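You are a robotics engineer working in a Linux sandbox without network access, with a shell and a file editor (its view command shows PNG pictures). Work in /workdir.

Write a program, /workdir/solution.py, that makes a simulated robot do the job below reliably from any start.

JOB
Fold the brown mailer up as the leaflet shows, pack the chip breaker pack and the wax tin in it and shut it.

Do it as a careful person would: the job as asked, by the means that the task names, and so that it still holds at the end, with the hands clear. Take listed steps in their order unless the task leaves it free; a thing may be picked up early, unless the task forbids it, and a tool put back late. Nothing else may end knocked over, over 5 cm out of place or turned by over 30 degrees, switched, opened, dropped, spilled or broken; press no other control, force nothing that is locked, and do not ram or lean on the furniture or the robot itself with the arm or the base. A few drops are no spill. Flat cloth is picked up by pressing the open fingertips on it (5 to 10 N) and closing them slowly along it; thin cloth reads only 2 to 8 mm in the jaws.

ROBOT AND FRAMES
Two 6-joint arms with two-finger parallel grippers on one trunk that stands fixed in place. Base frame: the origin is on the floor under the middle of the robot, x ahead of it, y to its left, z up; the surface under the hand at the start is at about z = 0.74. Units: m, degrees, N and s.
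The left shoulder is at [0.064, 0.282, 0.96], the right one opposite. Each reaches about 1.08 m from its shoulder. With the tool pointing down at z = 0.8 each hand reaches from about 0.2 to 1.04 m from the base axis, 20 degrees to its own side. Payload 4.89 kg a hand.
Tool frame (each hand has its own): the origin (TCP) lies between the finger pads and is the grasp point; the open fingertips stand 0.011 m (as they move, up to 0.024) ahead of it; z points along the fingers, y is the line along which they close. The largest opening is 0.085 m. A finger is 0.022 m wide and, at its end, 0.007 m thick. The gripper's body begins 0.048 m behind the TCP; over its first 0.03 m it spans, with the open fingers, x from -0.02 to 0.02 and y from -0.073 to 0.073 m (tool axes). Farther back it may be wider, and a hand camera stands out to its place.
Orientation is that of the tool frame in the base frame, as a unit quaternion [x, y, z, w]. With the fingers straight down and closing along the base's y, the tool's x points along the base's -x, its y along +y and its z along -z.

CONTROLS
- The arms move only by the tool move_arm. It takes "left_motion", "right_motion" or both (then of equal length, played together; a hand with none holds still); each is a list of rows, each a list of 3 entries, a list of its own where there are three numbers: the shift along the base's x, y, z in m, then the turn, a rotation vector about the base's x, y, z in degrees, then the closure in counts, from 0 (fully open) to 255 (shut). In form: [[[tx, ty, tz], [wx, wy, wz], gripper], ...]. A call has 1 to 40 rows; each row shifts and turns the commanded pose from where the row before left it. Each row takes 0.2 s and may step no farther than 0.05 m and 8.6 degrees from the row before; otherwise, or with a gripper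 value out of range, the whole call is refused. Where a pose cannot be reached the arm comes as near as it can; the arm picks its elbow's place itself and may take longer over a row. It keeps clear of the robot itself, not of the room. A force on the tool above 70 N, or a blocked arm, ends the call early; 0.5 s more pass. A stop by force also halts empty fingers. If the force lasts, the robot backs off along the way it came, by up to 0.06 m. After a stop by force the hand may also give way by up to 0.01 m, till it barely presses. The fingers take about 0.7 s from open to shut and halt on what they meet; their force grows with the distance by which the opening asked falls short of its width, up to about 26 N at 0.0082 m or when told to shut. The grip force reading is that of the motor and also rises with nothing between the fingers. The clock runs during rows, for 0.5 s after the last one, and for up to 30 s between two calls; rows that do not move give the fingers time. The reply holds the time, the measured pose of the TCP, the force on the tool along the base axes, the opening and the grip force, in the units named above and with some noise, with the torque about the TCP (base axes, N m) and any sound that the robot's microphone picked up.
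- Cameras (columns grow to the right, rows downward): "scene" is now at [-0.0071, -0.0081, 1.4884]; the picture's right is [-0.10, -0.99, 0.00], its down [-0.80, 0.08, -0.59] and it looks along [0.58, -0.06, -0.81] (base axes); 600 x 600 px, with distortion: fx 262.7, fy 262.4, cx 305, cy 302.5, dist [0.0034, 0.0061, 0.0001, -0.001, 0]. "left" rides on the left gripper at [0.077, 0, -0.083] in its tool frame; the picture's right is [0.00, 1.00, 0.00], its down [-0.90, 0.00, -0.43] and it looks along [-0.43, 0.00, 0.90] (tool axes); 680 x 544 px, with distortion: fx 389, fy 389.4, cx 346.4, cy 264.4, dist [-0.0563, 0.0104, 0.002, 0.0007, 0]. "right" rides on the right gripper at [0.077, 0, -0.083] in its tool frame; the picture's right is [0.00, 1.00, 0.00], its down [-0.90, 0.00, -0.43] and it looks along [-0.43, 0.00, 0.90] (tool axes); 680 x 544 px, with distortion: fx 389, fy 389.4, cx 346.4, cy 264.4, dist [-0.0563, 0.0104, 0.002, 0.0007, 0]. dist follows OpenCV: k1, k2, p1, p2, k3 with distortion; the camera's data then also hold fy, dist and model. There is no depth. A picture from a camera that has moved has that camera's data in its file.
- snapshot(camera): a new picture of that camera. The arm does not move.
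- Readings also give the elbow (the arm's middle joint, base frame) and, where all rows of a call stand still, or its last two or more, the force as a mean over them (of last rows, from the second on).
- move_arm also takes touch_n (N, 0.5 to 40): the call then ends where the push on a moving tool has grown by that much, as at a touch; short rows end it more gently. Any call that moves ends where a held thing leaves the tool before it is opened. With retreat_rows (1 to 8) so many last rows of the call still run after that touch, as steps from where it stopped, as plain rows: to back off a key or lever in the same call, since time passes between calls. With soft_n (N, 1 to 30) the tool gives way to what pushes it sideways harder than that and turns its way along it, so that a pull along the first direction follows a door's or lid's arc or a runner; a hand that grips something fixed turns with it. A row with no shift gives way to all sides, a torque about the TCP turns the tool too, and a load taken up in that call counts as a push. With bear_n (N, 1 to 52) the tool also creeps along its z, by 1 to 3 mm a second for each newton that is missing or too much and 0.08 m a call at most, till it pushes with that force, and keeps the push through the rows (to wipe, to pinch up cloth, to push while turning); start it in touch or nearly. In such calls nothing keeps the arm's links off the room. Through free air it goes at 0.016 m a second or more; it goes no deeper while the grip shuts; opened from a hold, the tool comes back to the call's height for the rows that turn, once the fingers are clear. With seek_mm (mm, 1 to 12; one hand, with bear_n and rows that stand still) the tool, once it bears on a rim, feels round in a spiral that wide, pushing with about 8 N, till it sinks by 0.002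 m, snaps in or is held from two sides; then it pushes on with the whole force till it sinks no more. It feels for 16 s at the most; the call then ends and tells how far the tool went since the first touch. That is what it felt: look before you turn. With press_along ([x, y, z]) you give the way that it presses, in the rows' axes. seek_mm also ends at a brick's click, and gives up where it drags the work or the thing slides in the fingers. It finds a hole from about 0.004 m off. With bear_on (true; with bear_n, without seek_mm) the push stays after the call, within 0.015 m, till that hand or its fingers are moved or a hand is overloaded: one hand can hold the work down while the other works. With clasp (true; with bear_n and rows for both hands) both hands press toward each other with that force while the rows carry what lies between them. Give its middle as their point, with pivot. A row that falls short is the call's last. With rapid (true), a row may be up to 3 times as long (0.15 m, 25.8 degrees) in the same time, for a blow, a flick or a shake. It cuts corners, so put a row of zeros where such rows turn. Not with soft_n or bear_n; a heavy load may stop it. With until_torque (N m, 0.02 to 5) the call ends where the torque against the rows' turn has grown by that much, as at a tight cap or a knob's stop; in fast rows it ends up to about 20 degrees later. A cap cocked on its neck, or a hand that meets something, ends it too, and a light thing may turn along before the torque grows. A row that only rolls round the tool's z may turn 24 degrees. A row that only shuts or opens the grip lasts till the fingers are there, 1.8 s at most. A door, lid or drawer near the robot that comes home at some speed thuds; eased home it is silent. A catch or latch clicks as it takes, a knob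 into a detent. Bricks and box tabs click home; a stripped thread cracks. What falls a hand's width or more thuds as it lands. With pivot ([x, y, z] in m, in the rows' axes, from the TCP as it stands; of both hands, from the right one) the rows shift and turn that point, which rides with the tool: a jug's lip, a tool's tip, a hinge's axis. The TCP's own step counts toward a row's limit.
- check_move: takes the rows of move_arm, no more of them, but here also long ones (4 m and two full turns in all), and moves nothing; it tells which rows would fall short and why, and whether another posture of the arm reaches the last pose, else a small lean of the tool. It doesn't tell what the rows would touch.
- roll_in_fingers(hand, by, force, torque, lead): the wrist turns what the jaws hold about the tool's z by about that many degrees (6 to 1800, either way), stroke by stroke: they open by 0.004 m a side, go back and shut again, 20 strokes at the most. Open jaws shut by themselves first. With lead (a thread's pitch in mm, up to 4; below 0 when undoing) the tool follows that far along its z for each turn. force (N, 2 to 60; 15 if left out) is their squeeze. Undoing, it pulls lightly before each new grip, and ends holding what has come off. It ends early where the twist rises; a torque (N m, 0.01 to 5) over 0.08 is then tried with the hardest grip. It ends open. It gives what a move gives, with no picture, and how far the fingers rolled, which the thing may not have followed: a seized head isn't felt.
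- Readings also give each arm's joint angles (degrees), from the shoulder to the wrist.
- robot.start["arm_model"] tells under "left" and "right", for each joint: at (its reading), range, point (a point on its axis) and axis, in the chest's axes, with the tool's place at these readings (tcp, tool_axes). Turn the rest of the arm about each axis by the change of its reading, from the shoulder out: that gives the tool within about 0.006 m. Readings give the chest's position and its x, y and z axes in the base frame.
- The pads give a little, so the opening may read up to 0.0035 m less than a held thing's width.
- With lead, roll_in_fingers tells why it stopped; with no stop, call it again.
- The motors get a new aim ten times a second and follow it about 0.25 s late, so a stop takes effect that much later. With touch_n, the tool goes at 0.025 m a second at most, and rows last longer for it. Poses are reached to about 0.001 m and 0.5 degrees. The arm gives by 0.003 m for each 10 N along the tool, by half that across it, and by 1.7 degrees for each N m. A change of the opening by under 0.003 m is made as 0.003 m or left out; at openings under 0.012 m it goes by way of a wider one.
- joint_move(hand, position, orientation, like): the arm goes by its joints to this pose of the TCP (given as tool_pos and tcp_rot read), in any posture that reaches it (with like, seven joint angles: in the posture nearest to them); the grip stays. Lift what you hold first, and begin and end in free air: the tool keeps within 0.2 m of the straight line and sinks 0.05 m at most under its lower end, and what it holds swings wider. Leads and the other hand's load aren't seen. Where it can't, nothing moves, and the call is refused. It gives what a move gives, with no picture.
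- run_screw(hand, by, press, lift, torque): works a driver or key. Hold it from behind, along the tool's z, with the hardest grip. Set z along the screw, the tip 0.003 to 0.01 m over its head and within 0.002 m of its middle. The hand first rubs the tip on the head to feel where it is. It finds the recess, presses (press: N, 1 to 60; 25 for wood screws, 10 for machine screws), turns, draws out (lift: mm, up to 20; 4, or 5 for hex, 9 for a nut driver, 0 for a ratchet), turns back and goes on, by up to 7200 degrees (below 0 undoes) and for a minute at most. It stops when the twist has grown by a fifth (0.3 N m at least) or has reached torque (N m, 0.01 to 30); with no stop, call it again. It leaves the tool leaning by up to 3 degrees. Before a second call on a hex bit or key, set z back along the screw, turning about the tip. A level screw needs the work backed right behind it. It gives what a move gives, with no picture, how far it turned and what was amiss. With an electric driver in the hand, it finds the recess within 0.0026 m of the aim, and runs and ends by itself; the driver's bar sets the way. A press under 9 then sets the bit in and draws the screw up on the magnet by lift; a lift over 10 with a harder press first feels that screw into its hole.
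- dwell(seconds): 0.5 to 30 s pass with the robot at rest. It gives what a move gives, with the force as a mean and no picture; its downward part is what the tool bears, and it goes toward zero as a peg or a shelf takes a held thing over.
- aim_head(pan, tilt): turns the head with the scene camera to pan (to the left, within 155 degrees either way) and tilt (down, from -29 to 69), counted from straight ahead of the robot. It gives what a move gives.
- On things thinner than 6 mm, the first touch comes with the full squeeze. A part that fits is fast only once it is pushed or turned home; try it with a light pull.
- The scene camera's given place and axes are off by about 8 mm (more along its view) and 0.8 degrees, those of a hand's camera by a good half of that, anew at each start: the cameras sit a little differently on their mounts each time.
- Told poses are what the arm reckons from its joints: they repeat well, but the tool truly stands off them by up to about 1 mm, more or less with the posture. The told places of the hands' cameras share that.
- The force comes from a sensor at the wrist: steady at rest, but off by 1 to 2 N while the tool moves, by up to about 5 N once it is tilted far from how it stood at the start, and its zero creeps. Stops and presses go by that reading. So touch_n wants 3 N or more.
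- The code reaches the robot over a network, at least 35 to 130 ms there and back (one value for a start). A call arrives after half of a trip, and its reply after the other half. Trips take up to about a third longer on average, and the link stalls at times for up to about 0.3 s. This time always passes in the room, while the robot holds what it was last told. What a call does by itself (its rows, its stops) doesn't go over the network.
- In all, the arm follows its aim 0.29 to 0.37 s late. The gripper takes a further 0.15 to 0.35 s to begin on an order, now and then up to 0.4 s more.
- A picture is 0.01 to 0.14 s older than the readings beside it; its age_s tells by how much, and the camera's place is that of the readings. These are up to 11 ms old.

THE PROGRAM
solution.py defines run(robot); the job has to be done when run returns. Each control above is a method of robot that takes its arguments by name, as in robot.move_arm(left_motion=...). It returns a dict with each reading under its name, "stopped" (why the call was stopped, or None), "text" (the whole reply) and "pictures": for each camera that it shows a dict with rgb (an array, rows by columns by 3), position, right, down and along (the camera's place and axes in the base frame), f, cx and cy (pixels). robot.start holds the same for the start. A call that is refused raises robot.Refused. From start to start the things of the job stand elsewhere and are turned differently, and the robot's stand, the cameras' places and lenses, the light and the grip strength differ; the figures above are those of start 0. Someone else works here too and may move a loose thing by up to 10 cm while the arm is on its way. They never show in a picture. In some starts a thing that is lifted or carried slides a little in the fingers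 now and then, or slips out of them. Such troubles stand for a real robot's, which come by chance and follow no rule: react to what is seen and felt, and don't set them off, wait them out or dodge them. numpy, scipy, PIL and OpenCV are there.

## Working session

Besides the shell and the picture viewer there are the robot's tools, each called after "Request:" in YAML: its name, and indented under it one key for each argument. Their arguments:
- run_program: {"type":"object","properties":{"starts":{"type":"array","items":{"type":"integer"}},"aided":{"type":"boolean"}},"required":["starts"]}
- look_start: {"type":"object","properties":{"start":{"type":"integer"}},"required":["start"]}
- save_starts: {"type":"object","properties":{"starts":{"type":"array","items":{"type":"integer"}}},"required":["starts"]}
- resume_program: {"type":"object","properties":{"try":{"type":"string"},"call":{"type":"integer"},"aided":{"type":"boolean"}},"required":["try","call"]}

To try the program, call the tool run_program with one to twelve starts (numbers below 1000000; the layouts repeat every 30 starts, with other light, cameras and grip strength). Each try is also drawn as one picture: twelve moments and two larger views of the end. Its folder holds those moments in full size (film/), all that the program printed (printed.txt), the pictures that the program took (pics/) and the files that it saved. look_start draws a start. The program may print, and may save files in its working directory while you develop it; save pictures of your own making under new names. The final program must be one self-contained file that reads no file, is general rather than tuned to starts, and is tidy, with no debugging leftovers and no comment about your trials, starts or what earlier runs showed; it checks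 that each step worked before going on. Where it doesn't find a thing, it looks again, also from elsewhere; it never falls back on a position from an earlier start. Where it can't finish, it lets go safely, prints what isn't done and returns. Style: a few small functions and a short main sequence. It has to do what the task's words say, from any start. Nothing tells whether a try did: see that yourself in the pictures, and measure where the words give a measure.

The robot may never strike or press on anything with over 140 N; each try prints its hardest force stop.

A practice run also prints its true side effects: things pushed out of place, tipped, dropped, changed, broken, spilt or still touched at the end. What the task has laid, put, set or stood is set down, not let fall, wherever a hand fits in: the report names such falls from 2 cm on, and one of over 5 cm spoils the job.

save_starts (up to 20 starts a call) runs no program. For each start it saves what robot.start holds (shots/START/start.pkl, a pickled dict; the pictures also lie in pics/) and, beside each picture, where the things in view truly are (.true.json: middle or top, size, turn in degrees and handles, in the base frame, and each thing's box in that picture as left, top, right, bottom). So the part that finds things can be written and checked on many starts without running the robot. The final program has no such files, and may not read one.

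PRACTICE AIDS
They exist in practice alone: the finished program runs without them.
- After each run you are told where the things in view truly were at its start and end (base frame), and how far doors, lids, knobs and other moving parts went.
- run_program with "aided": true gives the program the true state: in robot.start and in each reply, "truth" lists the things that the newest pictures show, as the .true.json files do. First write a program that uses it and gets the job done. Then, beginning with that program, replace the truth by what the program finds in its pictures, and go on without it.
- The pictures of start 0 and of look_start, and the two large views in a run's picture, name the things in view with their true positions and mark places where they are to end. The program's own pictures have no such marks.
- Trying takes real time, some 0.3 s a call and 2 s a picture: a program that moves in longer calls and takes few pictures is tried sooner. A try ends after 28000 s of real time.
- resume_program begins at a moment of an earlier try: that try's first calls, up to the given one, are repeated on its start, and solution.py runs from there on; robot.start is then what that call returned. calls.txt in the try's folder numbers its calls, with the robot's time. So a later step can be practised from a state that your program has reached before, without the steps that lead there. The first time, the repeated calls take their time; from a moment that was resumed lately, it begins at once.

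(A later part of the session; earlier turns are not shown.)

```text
truly, parts that move: brown mailer left lid wing turns from 90 (shut) to 0 (open) degrees: 0 at the start, 0 to 165.2 on the way, 98.2 at the end; brown mailer right inner wall turns from 90 (shut) to 0 (open) degrees: 0 at the start, -0.1 to 119 on the way, 87.2 at the end; brown mailer left back ear turns from 90 (shut) to 0 (open) degrees: 0 at the start, -1.1 to 155 on the way, 89.5 at the end; brown mailer right wall top turns from 90 (shut) to 0 (open) degrees: 0 at the start, 0 to 96.2 on the way, 92.1 at the end; brown mailer lid turns from 90 (shut) to 0 (open) degrees: -0 at the start, -7.7 to 91.2 on the way, 91.2 at the end; brown mailer right outer wall turns from 90 (shut) to 0 (open) degrees: -0 at the start, -0.1 to 90.5 on the way, 89.5 at the end; brown mailer tuck flap turns from 90 (shut) to 0 (open) degrees: -0 at the start, -1 to 109.5 on the way, 88.3 at the end; brown mailer right back ear turns from 90 (shut) to 0 (open) degrees: 0 at the start, -1.1 to 154.4 on the way, 89.5 at the end
The mailer is folded, packed and shut.

start 32: the program ran to its end; ended at 900 s after 401 calls; force stops 0; side effects: none; picture: runs/054_start32/film.png
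truly, at the start (base frame, m): brown mailer middle [0.395, -0.014, 0.741], turned -65.0 degrees; chip breaker pack middle [0.578, 0.264, 0.748], turned 26.0 degrees; brown mailer inside top [0.398, -0.012, 0.743], turned -65.0 degrees; wax tin middle [0.567, -0.251, 0.748], turned -120.0 degrees; brown mailer left lid wing middle [0.499, 0.155, 0.741], turned to 0.0 degrees (shut 90.0, open 0.0); brown mailer right inner wall middle [0.476, -0.189, 0.741], turned to 0.0 degrees (shut 90.0, open 0.0); brown mailer right wall top middle [0.463, -0.16, 0.741], turned to 0.0 degrees (shut 90.0, open 0.0); brown mailer right outer wall middle [0.449, -0.13, 0.741], turned to -0.0 degrees (shut 90.0, open 0.0); brown mailer right back ear middle [0.519, -0.087, 0.741], turned to 0.0 degrees (shut 90.0, open 0.0); brown mailer left back ear middle [0.419, 0.128, 0.741], turned to 0.0 degrees (shut 90.0, open 0.0); brown mailer tuck flap middle [0.616, 0.089, 0.741], turned to -0.0 degrees (shut 90.0, open 0.0); brown mailer lid middle [0.545, 0.056, 0.741], turned to -0.0 degrees (shut 90.0, open 0.0); brown mailer right front ear middle [0.37, -0.156, 0.741], turned to -0.0 degrees (shut 90.0, open 0.0); brown mailer right lid wing middle [0.591, -0.042, 0.741], turned to 0.0 degrees (shut 90.0, open 0.0); brown mailer back wall middle [0.471, 0.021, 0.741], turned to -0.0 degrees (shut 90.0, open 0.0); brown mailer left outer wall middle [0.341, 0.102, 0.741], turned to -0.0 degrees (shut 90.0, open 0.0)
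truly, at the end (base frame, m): brown mailer middle [0.424, -0.02, 0.741], turned -85.0 degrees; chip breaker pack middle [0.424, -0.025, 0.751], turned -85.0 degrees; brown mailer inside top [0.428, -0.02, 0.743], turned -85.0 degrees; wax tin middle [0.429, -0.018, 0.767], turned -120.0 degrees; brown mailer right wall top middle [0.431, -0.115, 0.8], turned to 93.3 degrees (shut 90.0, open 0.0); brown mailer left wall top middle [0.416, 0.075, 0.801], turned to 90.2 degrees (shut 90.0, open 0.0); brown mailer right outer wall middle [0.432, -0.118, 0.771], turned to 89.5 degrees (shut 90.0, open 0.0); brown mailer left outer wall middle [0.416, 0.078, 0.771], turned to 89.5 degrees (shut 90.0, open 0.0); brown mailer right lid wing middle [0.431, -0.104, 0.777], turned to 97.3 degrees (shut 90.0, open 0.0); brown mailer left lid wing middle [0.418, 0.064, 0.777], turned to 97.6 degrees (shut 90.0, open 0.0); brown mailer left inner wall middle [0.416, 0.071, 0.772], turned to 89.1 degrees (shut 90.0, open 0.0); brown mailer right inner wall middle [0.431, -0.111, 0.771], turned to 86.0 degrees (shut 90.0, open 0.0); brown mailer right back ear middle [0.461, -0.113, 0.769], turned to 89.5 degrees (shut 90.0, open 0.0); brown mailer right front ear middle [0.401, -0.117, 0.77], turned to 89.5 degrees (shut 90.0, open 0.0); brown mailer lid middle [0.424, -0.02, 0.798], turned to 91.3 degrees (shut 90.0, open 0.0); brown mailer back wall middle [0.477, -0.016, 0.771], turned to 91.2 degrees (shut 90.0, open 0.0)
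truly, parts that move: brown mailer left lid wing turns from 90 (shut) to 0 (open) degrees: 0 at the start, 0 to 164.5 on the way, 97.6 at the end; brown mailer right inner wall turns from 90 (shut) to 0 (open) degrees: 0 at the start, 0 to 111.7 on the way, 86 at the end; brown mailer right wall top turns from 90 (shut) to 0 (open) degrees: 0 at the start, -0.1 to 98.9 on the way, 93.3 at the end; brown mailer right outer wall turns from 90 (shut) to 0 (open) degrees: -0 at the start, -0.1 to 90.4 on the way, 89.5 at the end; brown mailer right back ear turns from 90 (shut) to 0 (open) degrees: 0 at the start, -1 to 154.3 on the way, 89.5 at the end; brown mailer left back ear turns from 90 (shut) to 0 (open) degrees: 0 at the start, -1 to 152.8 on the way, 89.5 at the end; brown mailer tuck flap turns from 90 (shut) to 0 (open) degrees: -0 at the start, -0 to 111.1 on the way, 88.3 at the end; brown mailer lid turns from 90 (shut) to 0 (open) degrees: -0 at the start, -5.9 to 91.3 on the way, 91.3 at the end
break_back_crease: the edge slipped off the fingers
The mailer is folded, packed and shut.

start 33: the program ran to its end; ended at 929 s after 401 calls; force stops 0; side effects: none; picture: runs/054_start33/film.png
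truly, at the start (base frame, m): brown mailer middle [0.436, -0.09, 0.741], turned -101.0 degrees; chip breaker pack middle [0.534, 0.267, 0.748], turned 114.0 degrees; brown mailer inside top [0.439, -0.09, 0.743], turned -101.0 degrees; wax tin middle [0.569, -0.322, 0.748], turned -61.0 degrees; mailer leaflet middle [0.816, 0.059, 0.873], turned -93.0 degrees; brown mailer right back ear middle [0.494, -0.222, 0.741], turned to 0.0 degrees (shut 90.0, open 0.0); brown mailer right lid wing middle [0.578, -0.227, 0.741], turned to 0.0 degrees (shut 90.0, open 0.0); brown mailer right wall top middle [0.405, -0.248, 0.741], turned to 0.0 degrees (shut 90.0, open 0.0); brown mailer right outer wall middle [0.412, -0.215, 0.741], turned to -0.0 degrees (shut 90.0, open 0.0); brown mailer right inner wall middle [0.399, -0.279, 0.741], turned to 0.0 degrees (shut 90.0, open 0.0); brown mailer back wall middle [0.518, -0.105, 0.741], turned to -0.0 degrees (shut 90.0, open 0.0); brown mailer lid middle [0.598, -0.121, 0.741], turned to -0.0 degrees (shut 90.0, open 0.0); brown mailer right front ear middle [0.333, -0.191, 0.741], turned to -0.0 degrees (shut 90.0, open 0.0); brown mailer left inner wall middle [0.472, 0.1, 0.741], turned to 0.0 degrees (shut 90.0, open 0.0); short lattice strip middle [0.503, 0.457, 0.75], turned -2.0 degrees; brown mailer tuck flap middle [0.675, -0.135, 0.741], turned to -0.0 degrees (shut 90.0, open 0.0)
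truly, at the end (base frame, m): brown mailer middle [0.451, -0.086, 0.741], turned -87.0 degrees; chip breaker pack middle [0.452, -0.09, 0.751], turned 92.0 degrees; brown mailer inside top [0.455, -0.086, 0.743], turned -87.0 degrees; wax tin middle [0.455, -0.085, 0.767], turned -61.0 degrees; brown mailer right wall top middle [0.455, -0.181, 0.8], turned to 91.7 degrees (shut 90.0, open 0.0); brown mailer left wall top middle [0.446, 0.009, 0.801], turned to 85.5 degrees (shut 90.0, open 0.0); brown mailer right lid wing middle [0.455, -0.17, 0.778], turned to 97.7 degrees (shut 90.0, open 0.0); brown mailer right outer wall middle [0.456, -0.184, 0.771], turned to 89.5 degrees (shut 90.0, open 0.0); brown mailer left lid wing middle [0.447, -0.002, 0.778], turned to 98.5 degrees (shut 90.0, open 0.0); brown mailer left outer wall middle [0.446, 0.013, 0.771], turned to 89.5 degrees (shut 90.0, open 0.0); brown mailer left inner wall middle [0.447, 0.006, 0.772], turned to 93.8 degrees (shut 90.0, open 0.0); brown mailer right inner wall middle [0.455, -0.177, 0.771], turned to 87.6 degrees (shut 90.0, open 0.0); brown mailer right back ear middle [0.485, -0.179, 0.769], turned to 89.5 degrees (shut 90.0, open 0.0); brown mailer right front ear middle [0.425, -0.182, 0.77], turned to 89.5 degrees (shut 90.0, open 0.0); brown mailer left front ear middle [0.416, 0.008, 0.77], turned to 89.5 degrees (shut 90.0, open 0.0); brown mailer lid middle [0.451, -0.086, 0.8], turned to 89.8 degrees (shut 90.0, open 0.0)
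truly, parts that move: brown mailer right back ear turns from 90 (shut) to 0 (open) degrees: 0 at the start, -1.3 to 153.6 on the way, 89.5 at the end; brown mailer right lid wing turns from 90 (shut) to 0 (open) degrees: 0 at the start, -1 to 164.3 on the way, 97.7 at the end; brown mailer right wall top turns from 90 (shut) to 0 (open) degrees: 0 at the start, -0.1 to 95.6 on the way, 91.7 at the end; brown mailer right outer wall turns from 90 (shut) to 0 (open) degrees: -0 at the start, -0.1 to 90.5 on the way, 89.5 at the end; brown mailer right inner wall turns from 90 (shut) to 0 (open) degrees: 0 at the start, -0.1 to 119.8 on the way, 87.6 at the end; brown mailer back wall turns from 90 (shut) to 0 (open) degrees: -0 at the start, -0 to 135.3 on the way, 91.2 at the end; brown mailer lid turns from 90 (shut) to 0 (open) degrees: -0 at the start, -5.6 to 89.9 on the way, 89.8 at the end; brown mailer right front ear turns from 90 (shut) to 0 (open) degrees: -0 at the start, -0.2 to 158.8 on the way, 89.5 at the end
The mailer is folded, packed and shut.

start 34: the program ran to its end; ended at 969 s after 420 calls; force stops 0; side effects: none; picture: runs/054_start34/film.png
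truly, at the start (base frame, m): brown mailer middle [0.357, 0.01, 0.741], turned -108.0 degrees; chip breaker pack middle [0.507, 0.306, 0.748], turned 119.0 degrees; brown mailer inside top [0.361, 0.009, 0.743], turned -108.0 degrees; wax tin middle [0.394, -0.211, 0.748], turned 60.0 degrees; brown mailer right lid wing middle [0.481, -0.144, 0.741], turned to 0.0 degrees (shut 90.0, open 0.0); brown mailer tuck flap middle [0.588, -0.065, 0.741], turned to -0.0 degrees (shut 90.0, open 0.0); mailer leaflet middle [0.736, -0.025, 0.873], turned -83.0 degrees; brown mailer lid middle [0.514, -0.041, 0.741], turned to -0.0 degrees (shut 90.0, open 0.0); brown mailer right back ear middle [0.398, -0.128, 0.741], turned to 0.0 degrees (shut 90.0, open 0.0); brown mailer left inner wall middle [0.417, 0.194, 0.741], turned to 0.0 degrees (shut 90.0, open 0.0); brown mailer left wall top middle [0.407, 0.163, 0.741], turned to 0.0 degrees (shut 90.0, open 0.0); brown mailer left back ear middle [0.472, 0.098, 0.741], turned to 0.0 degrees (shut 90.0, open 0.0); brown mailer back wall middle [0.436, -0.016, 0.741], turned to -0.0 degrees (shut 90.0, open 0.0); brown mailer left outer wall middle [0.397, 0.132, 0.741], turned to -0.0 degrees (shut 90.0, open 0.0); brown mailer left lid wing middle [0.548, 0.062, 0.741], turned to 0.0 degrees (shut 90.0, open 0.0); short lattice strip middle [0.453, 0.407, 0.75], turned -2.0 degrees
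truly, at the end (base frame, m): brown mailer middle [0.457, 0.036, 0.741], turned -85.0 degrees; chip breaker pack middle [0.459, 0.032, 0.751], turned 95.0 degrees; brown mailer inside top [0.461, 0.036, 0.743], turned -85.0 degrees; wax tin middle [0.462, 0.037, 0.767], turned 60.0 degrees; brown mailer left wall top middle [0.449, 0.131, 0.8], turned to 91.4 degrees (shut 90.0, open 0.0); brown mailer right wall top middle [0.465, -0.059, 0.8], turned to 92.7 degrees (shut 90.0, open 0.0); brown mailer left outer wall middle [0.449, 0.134, 0.771], turned to 89.5 degrees (shut 90.0, open 0.0); brown mailer left lid wing middle [0.451, 0.119, 0.777], turned to 98.8 degrees (shut 90.0, open 0.0); brown mailer right outer wall middle [0.465, -0.062, 0.771], turned to 89.5 degrees (shut 90.0, open 0.0); brown mailer right lid wing middle [0.465, -0.048, 0.777], turned to 97.9 degrees (shut 90.0, open 0.0); brown mailer left inner wall middle [0.45, 0.127, 0.771], turned to 87.9 degrees (shut 90.0, open 0.0); brown mailer right inner wall middle [0.465, -0.055, 0.771], turned to 86.6 degrees (shut 90.0, open 0.0); brown mailer right back ear middle [0.495, -0.057, 0.769], turned to 89.5 degrees (shut 90.0, open 0.0); brown mailer left front ear middle [0.419, 0.128, 0.77], turned to 89.6 degrees (shut 90.0, open 0.0); brown mailer right front ear middle [0.434, -0.062, 0.77], turned to 89.5 degrees (shut 90.0, open 0.0); brown mailer lid middle [0.457, 0.036, 0.799], turned to 90.9 degrees (shut 90.0, open 0.0)
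truly, parts that move: brown mailer right lid wing turns from 90 (shut) to 0 (open) degrees: 0 at the start, -1.5 to 164.7 on the way, 97.9 at the end; brown mailer tuck flap turns from 90 (shut) to 0 (open) degrees: -0 at the start, -0 to 110 on the way, 88.6 at the end; brown mailer lid turns from 90 (shut) to 0 (open) degrees: -0 at the start, -7.7 to 90.9 on the way, 90.9 at the end; brown mailer right back ear turns from 90 (shut) to 0 (open) degrees: 0 at the start, -1.4 to 153.9 on the way, 89.5 at the end; brown mailer left inner wall turns from 90 (shut) to 0 (open) degrees: 0 at the start, 0 to 115.6 on the way, 87.9 at the end; brown mailer left wall top turns from 90 (shut) to 0 (open) degrees: 0 at the start, -0.1 to 97.4 on the way, 91.4 at the end; brown mailer left back ear turns from 90 (shut) to 0 (open) degrees: 0 at the start, -1.3 to 155 on the way, 90.9 at the end; brown mailer back wall turns from 90 (shut) to 0 (open) degrees: -0 at the start, -0 to 135.4 on the way, 91.2 at the end
pack_breakers: the chip breaker pack is not well held
The mailer is folded, packed and shut.

start 36: the program ran to its end; ended at 857 s after 381 calls; force stops 0; side effects: none; picture: runs/054_start36/film.png
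truly, at the start (base frame, m): brown mailer middle [0.466, 0.053, 0.741], turned -73.0 degrees; chip breaker pack middle [0.61, 0.39, 0.748], turned -33.0 degrees; brown mailer inside top [0.469, 0.054, 0.743], turned -73.0 degrees; wax tin middle [0.526, -0.252, 0.748], turned -170.0 degrees; brown mailer right inner wall middle [0.521, -0.132, 0.741], turned to 0.0 degrees (shut 90.0, open 0.0); brown mailer right wall top middle [0.511, -0.101, 0.741], turned to 0.0 degrees (shut 90.0, open 0.0); brown mailer right back ear middle [0.578, -0.037, 0.741], turned to 0.0 degrees (shut 90.0, open 0.0); brown mailer right outer wall middle [0.502, -0.069, 0.741], turned to -0.0 degrees (shut 90.0, open 0.0); brown mailer right lid wing middle [0.656, -0.004, 0.741], turned to 0.0 degrees (shut 90.0, open 0.0); brown mailer right front ear middle [0.421, -0.084, 0.741], turned to -0.0 degrees (shut 90.0, open 0.0); short lattice strip middle [0.553, 0.507, 0.75], turned -2.0 degrees; brown mailer back wall middle [0.546, 0.077, 0.741], turned to -0.0 degrees (shut 90.0, open 0.0); short lattice strip middle [0.557, 0.553, 0.75], turned -1.0 degrees; brown mailer lid middle [0.624, 0.1, 0.741], turned to -0.0 degrees (shut 90.0, open 0.0); short lattice strip middle [0.561, 0.599, 0.75], turned 0.0 degrees; mailer leaflet middle [0.855, 0.078, 0.873], turned -90.0 degrees
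truly, at the end (base frame, m): brown mailer middle [0.476, 0.112, 0.741], turned -86.0 degrees; chip breaker pack middle [0.478, 0.108, 0.751], turned -86.0 degrees; brown mailer inside top [0.48, 0.112, 0.743], turned -86.0 degrees; wax tin middle [0.481, 0.114, 0.767], turned -170.0 degrees; brown mailer right wall top middle [0.483, 0.017, 0.8], turned to 91.7 degrees (shut 90.0, open 0.0); brown mailer left wall top middle [0.47, 0.207, 0.8], turned to 92.2 degrees (shut 90.0, open 0.0); brown mailer right outer wall middle [0.483, 0.013, 0.771], turned to 89.5 degrees (shut 90.0, open 0.0); brown mailer right lid wing middle [0.483, 0.028, 0.777], turned to 96.9 degrees (shut 90.0, open 0.0); brown mailer left outer wall middle [0.47, 0.21, 0.771], turned to 89.5 degrees (shut 90.0, open 0.0); brown mailer left lid wing middle [0.471, 0.196, 0.777], turned to 98.2 degrees (shut 90.0, open 0.0); brown mailer right inner wall middle [0.483, 0.021, 0.771], turned to 87.6 degrees (shut 90.0, open 0.0); brown mailer right back ear middle [0.513, 0.019, 0.769], turned to 89.5 degrees (shut 90.0, open 0.0); brown mailer left inner wall middle [0.47, 0.203, 0.771], turned to 87.1 degrees (shut 90.0, open 0.0); brown mailer right front ear middle [0.453, 0.015, 0.77], turned to 89.5 degrees (shut 90.0, open 0.0); brown mailer left front ear middle [0.439, 0.204, 0.77], turned to 89.8 degrees (shut 90.0, open 0.0); brown mailer lid middle [0.477, 0.112, 0.798], turned to 91.3 degrees (shut 90.0, open 0.0)
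truly, parts that move: brown mailer right inner wall turns from 90 (shut) to 0 (open) degrees: 0 at the start, -0.2 to 119.1 on the way, 87.6 at the end; brown mailer right wall top turns from 90 (shut) to 0 (open) degrees: 0 at the start, -0.2 to 95.2 on the way, 91.7 at the end; brown mailer right back ear turns from 90 (shut) to 0 (open) degrees: 0 at the start, -1.1 to 155 on the way, 89.5 at the end; brown mailer right outer wall turns from 90 (shut) to 0 (open) degrees: -0 at the start, -0.1 to 90.5 on the way, 89.5 at the end; brown mailer right lid wing turns from 90 (shut) to 0 (open) degrees: 0 at the start, -1.3 to 163.3 on the way, 96.9 at the end; brown mailer right front ear turns from 90 (shut) to 0 (open) degrees: -0 at the start, -0.1 to 156.2 on the way, 89.5 at the end; brown mailer back wall turns from 90 (shut) to 0 (open) degrees: -0 at the start, -0 to 135.2 on the way, 91.1 at the end; brown mailer lid turns from 90 (shut) to 0 (open) degrees: -0 at the start, -7.9 to 91.3 on the way, 91.3 at the end
The mailer is folded, packed and shut.

start 37: the program ran to its end; ended at 902 s after 396 calls; force stops 0; side effects: none; picture: runs/054_start37/film.png
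truly, at the start (base frame, m): brown mailer middle [0.371, -0.017, 0.742], turned -100.0 degrees; chip breaker pack middle [0.455, 0.295, 0.748], turned -64.0 degrees; brown mailer inside top [0.375, -0.018, 0.743], turned -100.0 degrees; wax tin middle [0.527, -0.272, 0.748], turned -101.0 degrees; ball of twine middle [0.805, -0.31, 0.775], turned -90.0 degrees; brown mailer left inner wall middle [0.403, 0.173, 0.741], turned to -0.0 degrees (shut 90.0, open 0.0); brown mailer left back ear middle [0.472, 0.086, 0.741], turned to 0.0 degrees (shut 90.0, open 0.0); brown mailer left wall top middle [0.398, 0.141, 0.741], turned to -0.0 degrees (shut 90.0, open 0.0); brown mailer left lid wing middle [0.553, 0.062, 0.742], turned to 0.0 degrees (shut 90.0, open 0.0); mailer leaflet middle [0.742, 0.043, 0.873], turned -91.0 degrees; brown mailer left outer wall middle [0.393, 0.109, 0.741], turned to -0.0 degrees (shut 90.0, open 0.0); brown mailer right lid wing middle [0.517, -0.152, 0.742], turned to 0.0 degrees (shut 90.0, open 0.0); brown mailer left front ear middle [0.31, 0.113, 0.742], turned to -0.0 degrees (shut 90.0, open 0.0); brown mailer tuck flap middle [0.612, -0.058, 0.742], turned to -0.0 degrees (shut 90.0, open 0.0); brown mailer back wall middle [0.454, -0.031, 0.741], turned to 0.0 degrees (shut 90.0, open 0.0); brown mailer lid middle [0.535, -0.045, 0.742], turned to 0.0 degrees (shut 90.0, open 0.0)
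truly, at the end (base frame, m): brown mailer middle [0.398, -0.02, 0.741], turned -90.0 degrees; chip breaker pack middle [0.399, -0.023, 0.751], turned -90.0 degrees; brown mailer inside top [0.402, -0.02, 0.743], turned -90.0 degrees; wax tin middle [0.405, -0.018, 0.767], turned -101.0 degrees; brown mailer right wall top middle [0.398, -0.115, 0.8], turned to 92.4 degrees (shut 90.0, open 0.0); brown mailer left wall top middle [0.399, 0.076, 0.8], turned to 91.1 degrees (shut 90.0, open 0.0); brown mailer right outer wall middle [0.398, -0.118, 0.771], turned to 89.5 degrees (shut 90.0, open 0.0); brown mailer right lid wing middle [0.399, -0.103, 0.777], turned to 98.4 degrees (shut 90.0, open 0.0); brown mailer left outer wall middle [0.399, 0.079, 0.771], turned to 89.5 degrees (shut 90.0, open 0.0); brown mailer left lid wing middle [0.399, 0.064, 0.777], turned to 99.0 degrees (shut 90.0, open 0.0); brown mailer right inner wall middle [0.398, -0.111, 0.771], turned to 86.9 degrees (shut 90.0, open 0.0); brown mailer left inner wall middle [0.399, 0.072, 0.771], turned to 88.2 degrees (shut 90.0, open 0.0); brown mailer right back ear middle [0.428, -0.115, 0.769], turned to 89.5 degrees (shut 90.0, open 0.0); brown mailer right front ear middle [0.367, -0.115, 0.77], turned to 89.5 degrees (shut 90.0, open 0.0); brown mailer lid middle [0.399, -0.02, 0.799], turned to 90.9 degrees (shut 90.0, open 0.0); brown mailer back wall middle [0.452, -0.02, 0.771], turned to 91.2 degrees (shut 90.0, open 0.0)
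truly, parts that move: brown mailer left inner wall turns from 90 (shut) to 0 (open) degrees: -0 at the start, -0 to 105.5 on the way, 88.2 at the end; brown mailer left back ear turns from 90 (shut) to 0 (open) degrees: 0 at the start, -1.2 to 154.1 on the way, 89.5 at the end; brown mailer left wall top turns from 90 (shut) to 0 (open) degrees: -0 at the start, -0 to 96.4 on the way, 91.1 at the end; brown mailer left lid wing turns from 90 (shut) to 0 (open) degrees: 0 at the start, 0 to 166.2 on the way, 99 at the end; brown mailer left outer wall turns from 90 (shut) to 0 (open) degrees: -0 at the start, -0.1 to 90.5 on the way, 89.5 at the end; brown mailer right lid wing turns from 90 (shut) to 0 (open) degrees: 0 at the start, -1.1 to 165.7 on the way, 98.4 at the end; brown mailer left front ear turns from 90 (shut) to 0 (open) degrees: -0 at the start, -0.1 to 157.4 on the way, 89.5 at the end; brown mailer tuck flap turns from 90 (shut) to 0 (open) degrees: -0 at the start, -0 to 113.4 on the way, 88.7 at the end
The mailer is folded, packed and shut.

start 40: the program ran to its end; ended at 906 s after 407 calls; force stops 0; side effects: none; picture: runs/054_start40/film.png
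truly, at the start (base frame, m): brown mailer middle [0.552, -0.039, 0.741], turned -74.0 degrees; chip breaker pack middle [0.744, 0.272, 0.748], turned -16.0 degrees; brown mailer inside top [0.556, -0.038, 0.743], turned -74.0 degrees; wax tin middle [0.76, -0.294, 0.748], turned 123.0 degrees; brown mailer left lid wing middle [0.682, 0.112, 0.741], turned to 0.0 degrees (shut 90.0, open 0.0); brown mailer left back ear middle [0.598, 0.098, 0.741], turned to 0.0 degrees (shut 90.0, open 0.0); walnut brace middle [0.548, 0.407, 0.75], turned 2.0 degrees; brown mailer left inner wall middle [0.499, 0.147, 0.741], turned to 0.0 degrees (shut 90.0, open 0.0); short lattice strip middle [0.703, 0.407, 0.75], turned -2.0 degrees; brown mailer right inner wall middle [0.606, -0.224, 0.741], turned to 0.0 degrees (shut 90.0, open 0.0); brown mailer left wall top middle [0.508, 0.116, 0.741], turned to 0.0 degrees (shut 90.0, open 0.0); brown mailer right wall top middle [0.597, -0.193, 0.741], turned to 0.0 degrees (shut 90.0, open 0.0); brown mailer left outer wall middle [0.517, 0.084, 0.741], turned to -0.0 degrees (shut 90.0, open 0.0); brown mailer right outer wall middle [0.588, -0.162, 0.741], turned to -0.0 degrees (shut 90.0, open 0.0); walnut brace middle [0.545, 0.453, 0.75], turned 1.0 degrees; short lattice strip middle [0.707, 0.453, 0.75], turned -1.0 degrees
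truly, at the end (base frame, m): brown mailer middle [0.592, -0.052, 0.741], turned -85.0 degrees; chip breaker pack middle [0.595, -0.056, 0.751], turned -85.0 degrees; brown mailer inside top [0.596, -0.052, 0.743], turned -85.0 degrees; wax tin middle [0.595, -0.051, 0.767], turned 123.0 degrees; brown mailer right wall top middle [0.6, -0.147, 0.8], turned to 91.0 degrees (shut 90.0, open 0.0); brown mailer left wall top middle [0.585, 0.042, 0.801], turned to 88.5 degrees (shut 90.0, open 0.0); brown mailer right outer wall middle [0.6, -0.151, 0.771], turned to 89.5 degrees (shut 90.0, open 0.0); brown mailer right lid wing middle [0.6, -0.136, 0.777], turned to 97.8 degrees (shut 90.0, open 0.0); brown mailer right inner wall middle [0.6, -0.144, 0.771], turned to 88.3 degrees (shut 90.0, open 0.0); brown mailer left outer wall middle [0.584, 0.046, 0.771], turned to 89.5 degrees (shut 90.0, open 0.0); brown mailer right back ear middle [0.629, -0.145, 0.769], turned to 89.5 degrees (shut 90.0, open 0.0); brown mailer left lid wing middle [0.586, 0.031, 0.777], turned to 99.3 degrees (shut 90.0, open 0.0); brown mailer right front ear middle [0.569, -0.15, 0.77], turned to 89.5 degrees (shut 90.0, open 0.0); brown mailer left inner wall middle [0.585, 0.039, 0.772], turned to 90.8 degrees (shut 90.0, open 0.0); brown mailer lid middle [0.593, -0.052, 0.798], turned to 91.2 degrees (shut 90.0, open 0.0); brown mailer back wall middle [0.645, -0.048, 0.771], turned to 91.2 degrees (shut 90.0, open 0.0)
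truly, parts that move: brown mailer left lid wing turns from 90 (shut) to 0 (open) degrees: 0 at the start, 0 to 167.3 on the way, 99.3 at the end; brown mailer left back ear turns from 90 (shut) to 0 (open) degrees: 0 at the start, -1.2 to 155.6 on the way, 90.9 at the end; brown mailer left inner wall turns from 90 (shut) to 0 (open) degrees: 0 at the start, 0 to 116 on the way, 90.8 at the end; brown mailer right inner wall turns from 90 (shut) to 0 (open) degrees: 0 at the start, -0.1 to 119.3 on the way, 88.3 at the end; brown mailer left wall top turns from 90 (shut) to 0 (open) degrees: 0 at the start, 0 to 95.5 on the way, 88.5 at the end; brown mailer right wall top turns from 90 (shut) to 0 (open) degrees: 0 at the start, -0.1 to 95.7 on the way, 91 at the end; brown mailer left outer wall turns from 90 (shut) to 0 (open) degrees: -0 at the start, -0.1 to 90.5 on the way, 89.5 at the end; brown mailer right outer wall turns from 90 (shut) to 0 (open) degrees: -0 at the start, -0.1 to 90.4 on the way, 89.5 at the end
pack_breakers: the chip breaker pack is not well held
The mailer is folded, packed and shut.

start 42: the program ran to its end; ended at 710 s after 322 calls; force stops 0; side effects: none; picture: runs/054_start42/film.png
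truly, at the start (base frame, m): brown mailer middle [0.365, 0.076, 0.741], turned -99.0 degrees; chip breaker pack middle [0.544, 0.304, 0.748], turned -118.0 degrees; brown mailer inside top [0.369, 0.076, 0.743], turned -99.0 degrees; wax tin middle [0.543, -0.27, 0.748], turned 38.0 degrees; brown mailer right lid wing middle [0.512, -0.057, 0.741], turned to 0.0 degrees (shut 90.0, open 0.0); brown mailer left inner wall middle [0.396, 0.267, 0.741], turned to 0.0 degrees (shut 90.0, open 0.0); short lattice strip middle [0.503, 0.507, 0.75], turned -2.0 degrees; brown mailer left wall top middle [0.391, 0.235, 0.741], turned to 0.0 degrees (shut 90.0, open 0.0); brown mailer left back ear middle [0.465, 0.18, 0.741], turned to 0.0 degrees (shut 90.0, open 0.0); mailer leaflet middle [0.795, 0.029, 0.873], turned -88.0 degrees; brown mailer left outer wall middle [0.386, 0.203, 0.741], turned to -0.0 degrees (shut 90.0, open 0.0); brown mailer left lid wing middle [0.547, 0.157, 0.741], turned to 0.0 degrees (shut 90.0, open 0.0); ball of twine middle [0.855, -0.26, 0.775], turned -90.0 degrees; short lattice strip middle [0.507, 0.553, 0.75], turned -1.0 degrees; brown mailer right back ear middle [0.428, -0.054, 0.741], turned to 0.0 degrees (shut 90.0, open 0.0); brown mailer tuck flap middle [0.606, 0.037, 0.741], turned to -0.0 degrees (shut 90.0, open 0.0)
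truly, at the end (base frame, m): brown mailer middle [0.421, 0.026, 0.741], turned -92.0 degrees; chip breaker pack middle [0.416, 0.027, 0.751], turned -93.0 degrees; brown mailer inside top [0.425, 0.026, 0.743], turned -92.0 degrees; wax tin middle [0.543, -0.27, 0.748], turned 38.0 degrees; short lattice strip middle [0.503, 0.507, 0.75], turned -2.0 degrees; brown mailer left lid wing middle [0.482, 0.132, 0.853], turned to 0.1 degrees (shut 90.0, open 0.0); short lattice strip middle [0.507, 0.553, 0.75], turned -1.0 degrees; walnut brace middle [0.348, 0.507, 0.75], turned 2.0 degrees; short lattice strip middle [0.511, 0.599, 0.75], turned 0.0 degrees; brown mailer right lid wing middle [0.473, -0.085, 0.853], turned to -1.2 degrees (shut 90.0, open 0.0); walnut brace middle [0.345, 0.553, 0.75], turned 1.0 degrees; brown mailer left wall top middle [0.425, 0.121, 0.801], turned to 89.4 degrees (shut 90.0, open 0.0); brown mailer tuck flap middle [0.48, 0.023, 0.931], turned to 1.0 degrees (shut 90.0, open 0.0); short lattice strip middle [0.515, 0.645, 0.75], turned 1.0 degrees; walnut brace middle [0.348, 0.599, 0.75], turned -1.0 degrees; brown mailer left outer wall middle [0.425, 0.124, 0.771], turned to 89.5 degrees (shut 90.0, open 0.0)
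truly, parts that move: brown mailer right lid wing turns from 90 (shut) to 0 (open) degrees: 0 at the start, -1.5 to 4.1 on the way, -1.2 at the end; brown mailer left inner wall turns from 90 (shut) to 0 (open) degrees: 0 at the start, 0 to 111.5 on the way, 90 at the end; brown mailer left wall top turns from 90 (shut) to 0 (open) degrees: 0 at the start, 0 to 97.5 on the way, 89.4 at the end; brown mailer left back ear turns from 90 (shut) to 0 (open) degrees: 0 at the start, -1.4 to 156 on the way, 89.5 at the end; brown mailer left outer wall turns from 90 (shut) to 0 (open) degrees: -0 at the start, -0.2 to 90.5 on the way, 89.5 at the end; brown mailer left lid wing turns from 90 (shut) to 0 (open) degrees: 0 at the start, 0 to 0.2 on the way, 0.1 at the end; brown mailer right back ear turns from 90 (shut) to 0 (open) degrees: 0 at the start, -1.4 to 153.5 on the way, 89.5 at the end; brown mailer tuck flap turns from 90 (shut) to 0 (open) degrees: -0 at the start, -0 to 2 on the way, 1 at the end
pack_tin: the mailer does not look as it should
pack_tin: the mailer does not look as it should
pack_tin: the mailer does not look as it should
pack_tin: the mailer does not look as it should
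Stopped: pack_tin keeps failing. Not done: pack_tin, fold_wing, fold_wing, bend_tuck, shut_lid
```

```bash
cd /workdir && cat dev/s.sh && cat dev/l.sh && dev/s.sh 054 2>&1 | head -80; wc -l src/*.py
```

```text
#!/bin/bash
# s.sh RUN : only the unusual lines of each log
cd /workdir; G="runs/$1*"; [ -d runs/$1 ] && G=runs/$1; for d in $G; do [ -f $d/log.txt ] || continue; echo "--- $d"; awk '/^== /{st=$2} /^!!|MOVED|STOP|SHORT|TEXT|inhand|^END|Error|Traceback/{print st": "$0} /^   look/{if (match($0,/\[0\.[0-6][0-9]?(, [0-9.]+)?\]/)) print st": "$0}' $d/log.txt | grep -v "held thing.*withdraw\|MOVED.*brown mailer.*slide\|MOVED.*\(pack\|tin\) by.*\(carry\|put_down\)" | sed -E 's/ +/ /g; s/; the commanded pose is now the measured one//; s/stopped in //; s/, approached as far as the arm can//' | cut -c1-${W:-190} | head -${2:-25}; done
#!/bin/bash
# l.sh RUN FROM [N] : log of a run from step FROM
cd /workdir; G="runs/$1*"; [ -d runs/$1 ] && G=runs/$1; for d in $G; do [ -f $d/log.txt ] || continue; echo "--- $d"; sed -n "/^== ${2:-0} /,\$p" $d/log.txt | grep -v "TEXT \[\"[a-z]* joints" | sed -E 's/ +/ /g' | cut -c1-${W:-170} | head -${3:-60}; done
--- runs/054_start32
3: !! break_back_crease: the edge slipped off the fingers
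13: STOP #257 row 22 (right hand): the held thing left the tool lock_side:1033>roll_in:1003
14: inhand #290 chip breaker pack [-1.8 0.8 20.7] tilt 0
15: inhand #318 wax tin [-2.8 -0. 17.5] tilt 0
15: inhand #323 chip breaker pack [ 1.3 -6.5 48.9] tilt 0
15: inhand #324 chip breaker pack [ 2.2 -6.7 33.9] tilt 0
19: STOP #390 row 25 (right hand): the held thing left the tool shut_lid:1281
19: !! The mailer is folded, packed and shut.
19: END #401 t=900 bacwal=91 frowal=89 Lbacear=90 Lfroear=90 Linnwal=89 Loutwal=90 Lwaltop=90 Lwin=98 lid=91 Rbacear=90 Rfroear=90 Rinnwal=86 Routwal=90 Rwaltop=93 Rwin=97 tuc=88
--- runs/054_start33
11: STOP #207 row 23 (left hand): the held thing left the tool lock_side:1033>roll_in:1003
14: inhand #289 chip breaker pack [-1.3 -0. 20.7] tilt 0
15: inhand #318 wax tin [ 0.9 0.6 17.9] tilt 0
15: inhand #323 chip breaker pack [ 5.2 -4.6 49.9] tilt 0
15: inhand #324 chip breaker pack [ 4.2 -5.2 34.4] tilt 0
19: !! The mailer is folded, packed and shut.
19: END #401 t=929 bacwal=91 frowal=89 Lbacear=90 Lfroear=90 Linnwal=94 Loutwal=90 Lwaltop=86 Lwin=98 lid=90 Rbacear=90 Rfroear=90 Rinnwal=88 Routwal=90 Rwaltop=92 Rwin=98 tuc=90
--- runs/054_start34
13: STOP #255 row 15 (right hand): the held thing left the tool lock_side:1033>roll_in:1003
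14: STOP #288 row 5 (left hand): the held thing left the tool pack_breakers:1476>pack_breakers:1200>pack:1190>lay_in:1149>carry:1446>carry:1101
14: !! pack_breakers: the chip breaker pack is not well held
14: inhand #311 chip breaker pack [-0.1 -0.9 19.9] tilt 0
14: inhand #315 chip breaker pack [ 0. -0.6 23. ] tilt 0
15: inhand #339 wax tin [-1.7 -0.1 17.6] tilt 0
15: inhand #344 chip breaker pack [-0.1 -3.1 49.3] tilt 0
15: inhand #345 chip breaker pack [ 0.2 -3.3 33.7] tilt 0
19: !! The mailer is folded, packed and shut.
19: END #420 t=969 bacwal=91 frowal=89 Lbacear=91 Lfroear=91 Linnwal=88 Loutwal=90 Lwaltop=91 Lwin=99 lid=91 Rbacear=90 Rfroear=90 Rinnwal=87 Routwal=90 Rwaltop=93 Rwin=98 tuc=89
--- runs/054_start36
14: inhand #269 chip breaker pack [ 0.3 0.7 19.4] tilt 0
15: inhand #299 wax tin [-0.3 0.2 15.4] tilt 0
15: inhand #304 chip breaker pack [ 1.9 -4. 48.2] tilt 0
15: inhand #305 chip breaker pack [ 2. -4.9 32. ] tilt 0
19: STOP #370 row 25 (right hand): the held thing left the tool shut_lid:1281
19: !! The mailer is folded, packed and shut.
19: END #381 t=857 bacwal=91 frowal=89 Lbacear=90 Lfroear=90 Linnwal=87 Loutwal=90 Lwaltop=92 Lwin=98 lid=91 Rbacear=90 Rfroear=90 Rinnwal=88 Routwal=90 Rwaltop=92 Rwin=97 tuc=88
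--- runs/054_start37
14: inhand #285 chip breaker pack [-0.2 -0.4 20.8] tilt 0
15: inhand #315 wax tin [-1.2 0. 16.7] tilt 0
15: inhand #320 chip breaker pack [ 4.4 -4.7 48.3] tilt 0
15: inhand #321 chip breaker pack [ 3.9 -4.6 32.8] tilt 0
19: !! The mailer is folded, packed and shut.
19: END #396 t=902 bacwal=91 frowal=89 Lbacear=90 Lfroear=90 Linnwal=88 Loutwal=90 Lwaltop=91 Lwin=99 lid=91 Rbacear=90 Rfroear=90 Rinnwal=87 Routwal=90 Rwaltop=92 Rwin=98 tuc=89
--- runs/054_start39
14: !! deep grip
14: inhand #289 chip breaker pack [ 0.5 -0.3 15.5] tilt 0
15: inhand #320 wax tin [-1.7 -0.3 17.5] tilt 0
15: inhand #325 chip breaker pack [ 2.8 -3.4 49.7] tilt 0
15: inhand #326 chip breaker pack [ 2.8 -3.4 34.1] tilt 0
19: STOP #392 row 25 (right hand): the held thing left the tool shut_lid:1281
19: STOP #395 row 9 (right hand): the held thing left the tool shut_lid:1282
19: !! The mailer is folded, packed and shut.
19: END #405 t=911 bacwal=91 frowal=89 Lbacear=91 Lfroear=91 Linnwal=91 Loutwal=90 Lwaltop=88 Lwin=98 lid=91 Rbacear=90 Rfroear=90 Rinnwal=87 Routwal=90 Rwaltop=92 Rwin=99 tuc=88
--- runs/054_start40
4: look r #59 err [0.7 0. 0.2] [0.66] 
14: STOP #270 row 5 (left hand): the held thing left the tool pack_breakers:1476>pack_breakers:1200>pack:1190>lay_in:1149>carry:1446>carry:1101
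14: !! pack_breakers: the chip breaker pack is not well held
14: inhand #293 chip breaker pack [-0.7 -0.1 20.2] tilt 0
14: inhand #298 chip breaker pack [-0.1 -0.2 20.6] tilt 1
15: inhand #322 wax tin [ 0.4 0.3 16.7] tilt 0
15: inhand #327 chip breaker pack [ 0.8 -4.4 48.5] tilt 0
15: inhand #328 chip breaker pack [ 1.3 -4.4 33.7] tilt 0
19: STOP #396 row 25 (right hand): the held thing left the tool shut_lid:1281
19: !! The mailer is folded, packed and shut.
19: END #407 t=906 bacwal=91 frowal=89 Lbacear=91 Lfroear=91 Linnwal=91 Loutwal=90 Lwaltop=88 Lwin=99 lid=91 Rbacear=90 Rfroear=90 Rinnwal=88 Routwal=90 Rwaltop=91 Rwin=98 tuc=88
--- runs/054_start42
14: inhand #280 chip breaker pack [ 1.6 0.4 19.4] tilt 0
15: look l #294 err [ 0.9 -2.7 0.3] [0.02] 
15: !! pack_tin: the mailer does not look as it should
15: look l #302 err [-9.8 2.3 -0.1] [0.1] 
15: !! pack_tin: the mailer does not look as it should
15: look l #310 err [-9.7 2.4 -0.1] [0.08] 
15: !! pack_tin: the mailer does not look as it should
15: look l #318 err [-9.7 2.3 -0.1] [0.1] 
15: !! pack_tin: the mailer does not look as it should
15: !! Stopped: pack_tin keeps failing. Not done: pack_tin, fold_wing, fold_wing, bend_tuck, shut_lid
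15: END #322 t=710 bacwal=89 frowal=90 Lbacear=90 Lfroear=90 Linnwal=90 Loutwal=90 Lwaltop=89 Lwin=0 lid=-1 Rbacear=90 Rfroear=90 Rinnwal=87 Routwal=90 Rwaltop=93 Rwin=-1 tuc=1
--- runs/054_start54
14: inhand #287 chip breaker pack [-0.2 -0.4 20.8] tilt 0
  101 src/a_geo.py
  407 src/b_vis.py
  117 src/c_mot.py
   79 src/d_bench.py
  623 src/e_steps.py
 1327 total
```

```bash
cd /workdir && dev/l.sh 054_start42 14 80 2>&1 | head -120
```

```text
--- runs/054_start42
== 14 pack_breakers () #264 t=631
 look r #266 err [ 0.3 -0.7 0.2] [0.97] 
 look l #271 err [-0.4 0.2 -0.1] [0.96] 
 label chip breaker pack #274 ok True err [ 0.2 -1.2] -0 z 8 :1073>match_label:1422
 label chip breaker pack #276 ok True err [ 0.7 -0.3] -0 z 8 :1073>match_label:1422
 inhand #280 chip breaker pack [ 1.6 0.4 19.4] tilt 0
 label chip breaker pack #283 ok True err [ 1.2 -1.9] 0 z 88 :1073>match_label:1422
 label chip breaker pack #290 ok True err [ 0.3 -0.6] -0 z 11 :1073>match_label:1422
== 15 pack_tin () #292 t=672
 look l #294 err [ 0.9 -2.7 0.3] [0.02] 
!! pack_tin: the mailer does not look as it should
 fit #298 at [423.7 35.6 -92.3] err [ 2.7 9.6 -0.3] agree 0.99
 fit wax tin #300 err [ 6.5 11.7] -50 z 8 agree 1.00 >side_of:1061>find:673
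 look l #302 err [-9.8 2.3 -0.1] [0.1] 
!! pack_tin: the mailer does not look as it should
 fit #306 at [423.8 35.5 -92.3] err [ 2.8 9.5 -0.3] agree 1.00
 fit wax tin #308 err [ 6.7 11.9] -50 z 8 agree 1.00 >side_of:1061>find:673
 look l #310 err [-9.7 2.4 -0.1] [0.08] 
!! pack_tin: the mailer does not look as it should
 fit #314 at [423.7 35.6 -92.3] err [ 2.7 9.6 -0.3] agree 1.00
 fit wax tin #316 err [ 6.6 12. ] -50 z 8 agree 1.00 >side_of:1061>find:673
 look l #318 err [-9.7 2.3 -0.1] [0.1] 
!! pack_tin: the mailer does not look as it should
 fit #322 at [423.8 35.6 -92.3] err [ 2.8 9.6 -0.3] agree 0.99
!! Stopped: pack_tin keeps failing. Not done: pack_tin, fold_wing, fold_wing, bend_tuck, shut_lid
END #322 t=710 bacwal=89 frowal=90 Lbacear=90 Lfroear=90 Linnwal=90 Loutwal=90 Lwaltop=89 Lwin=0 lid=-1 Rbacear=90 Rfroear=90 Rinnwal=87 Routwal=90 Rwaltop=93 Rwin=-1 tuc
```

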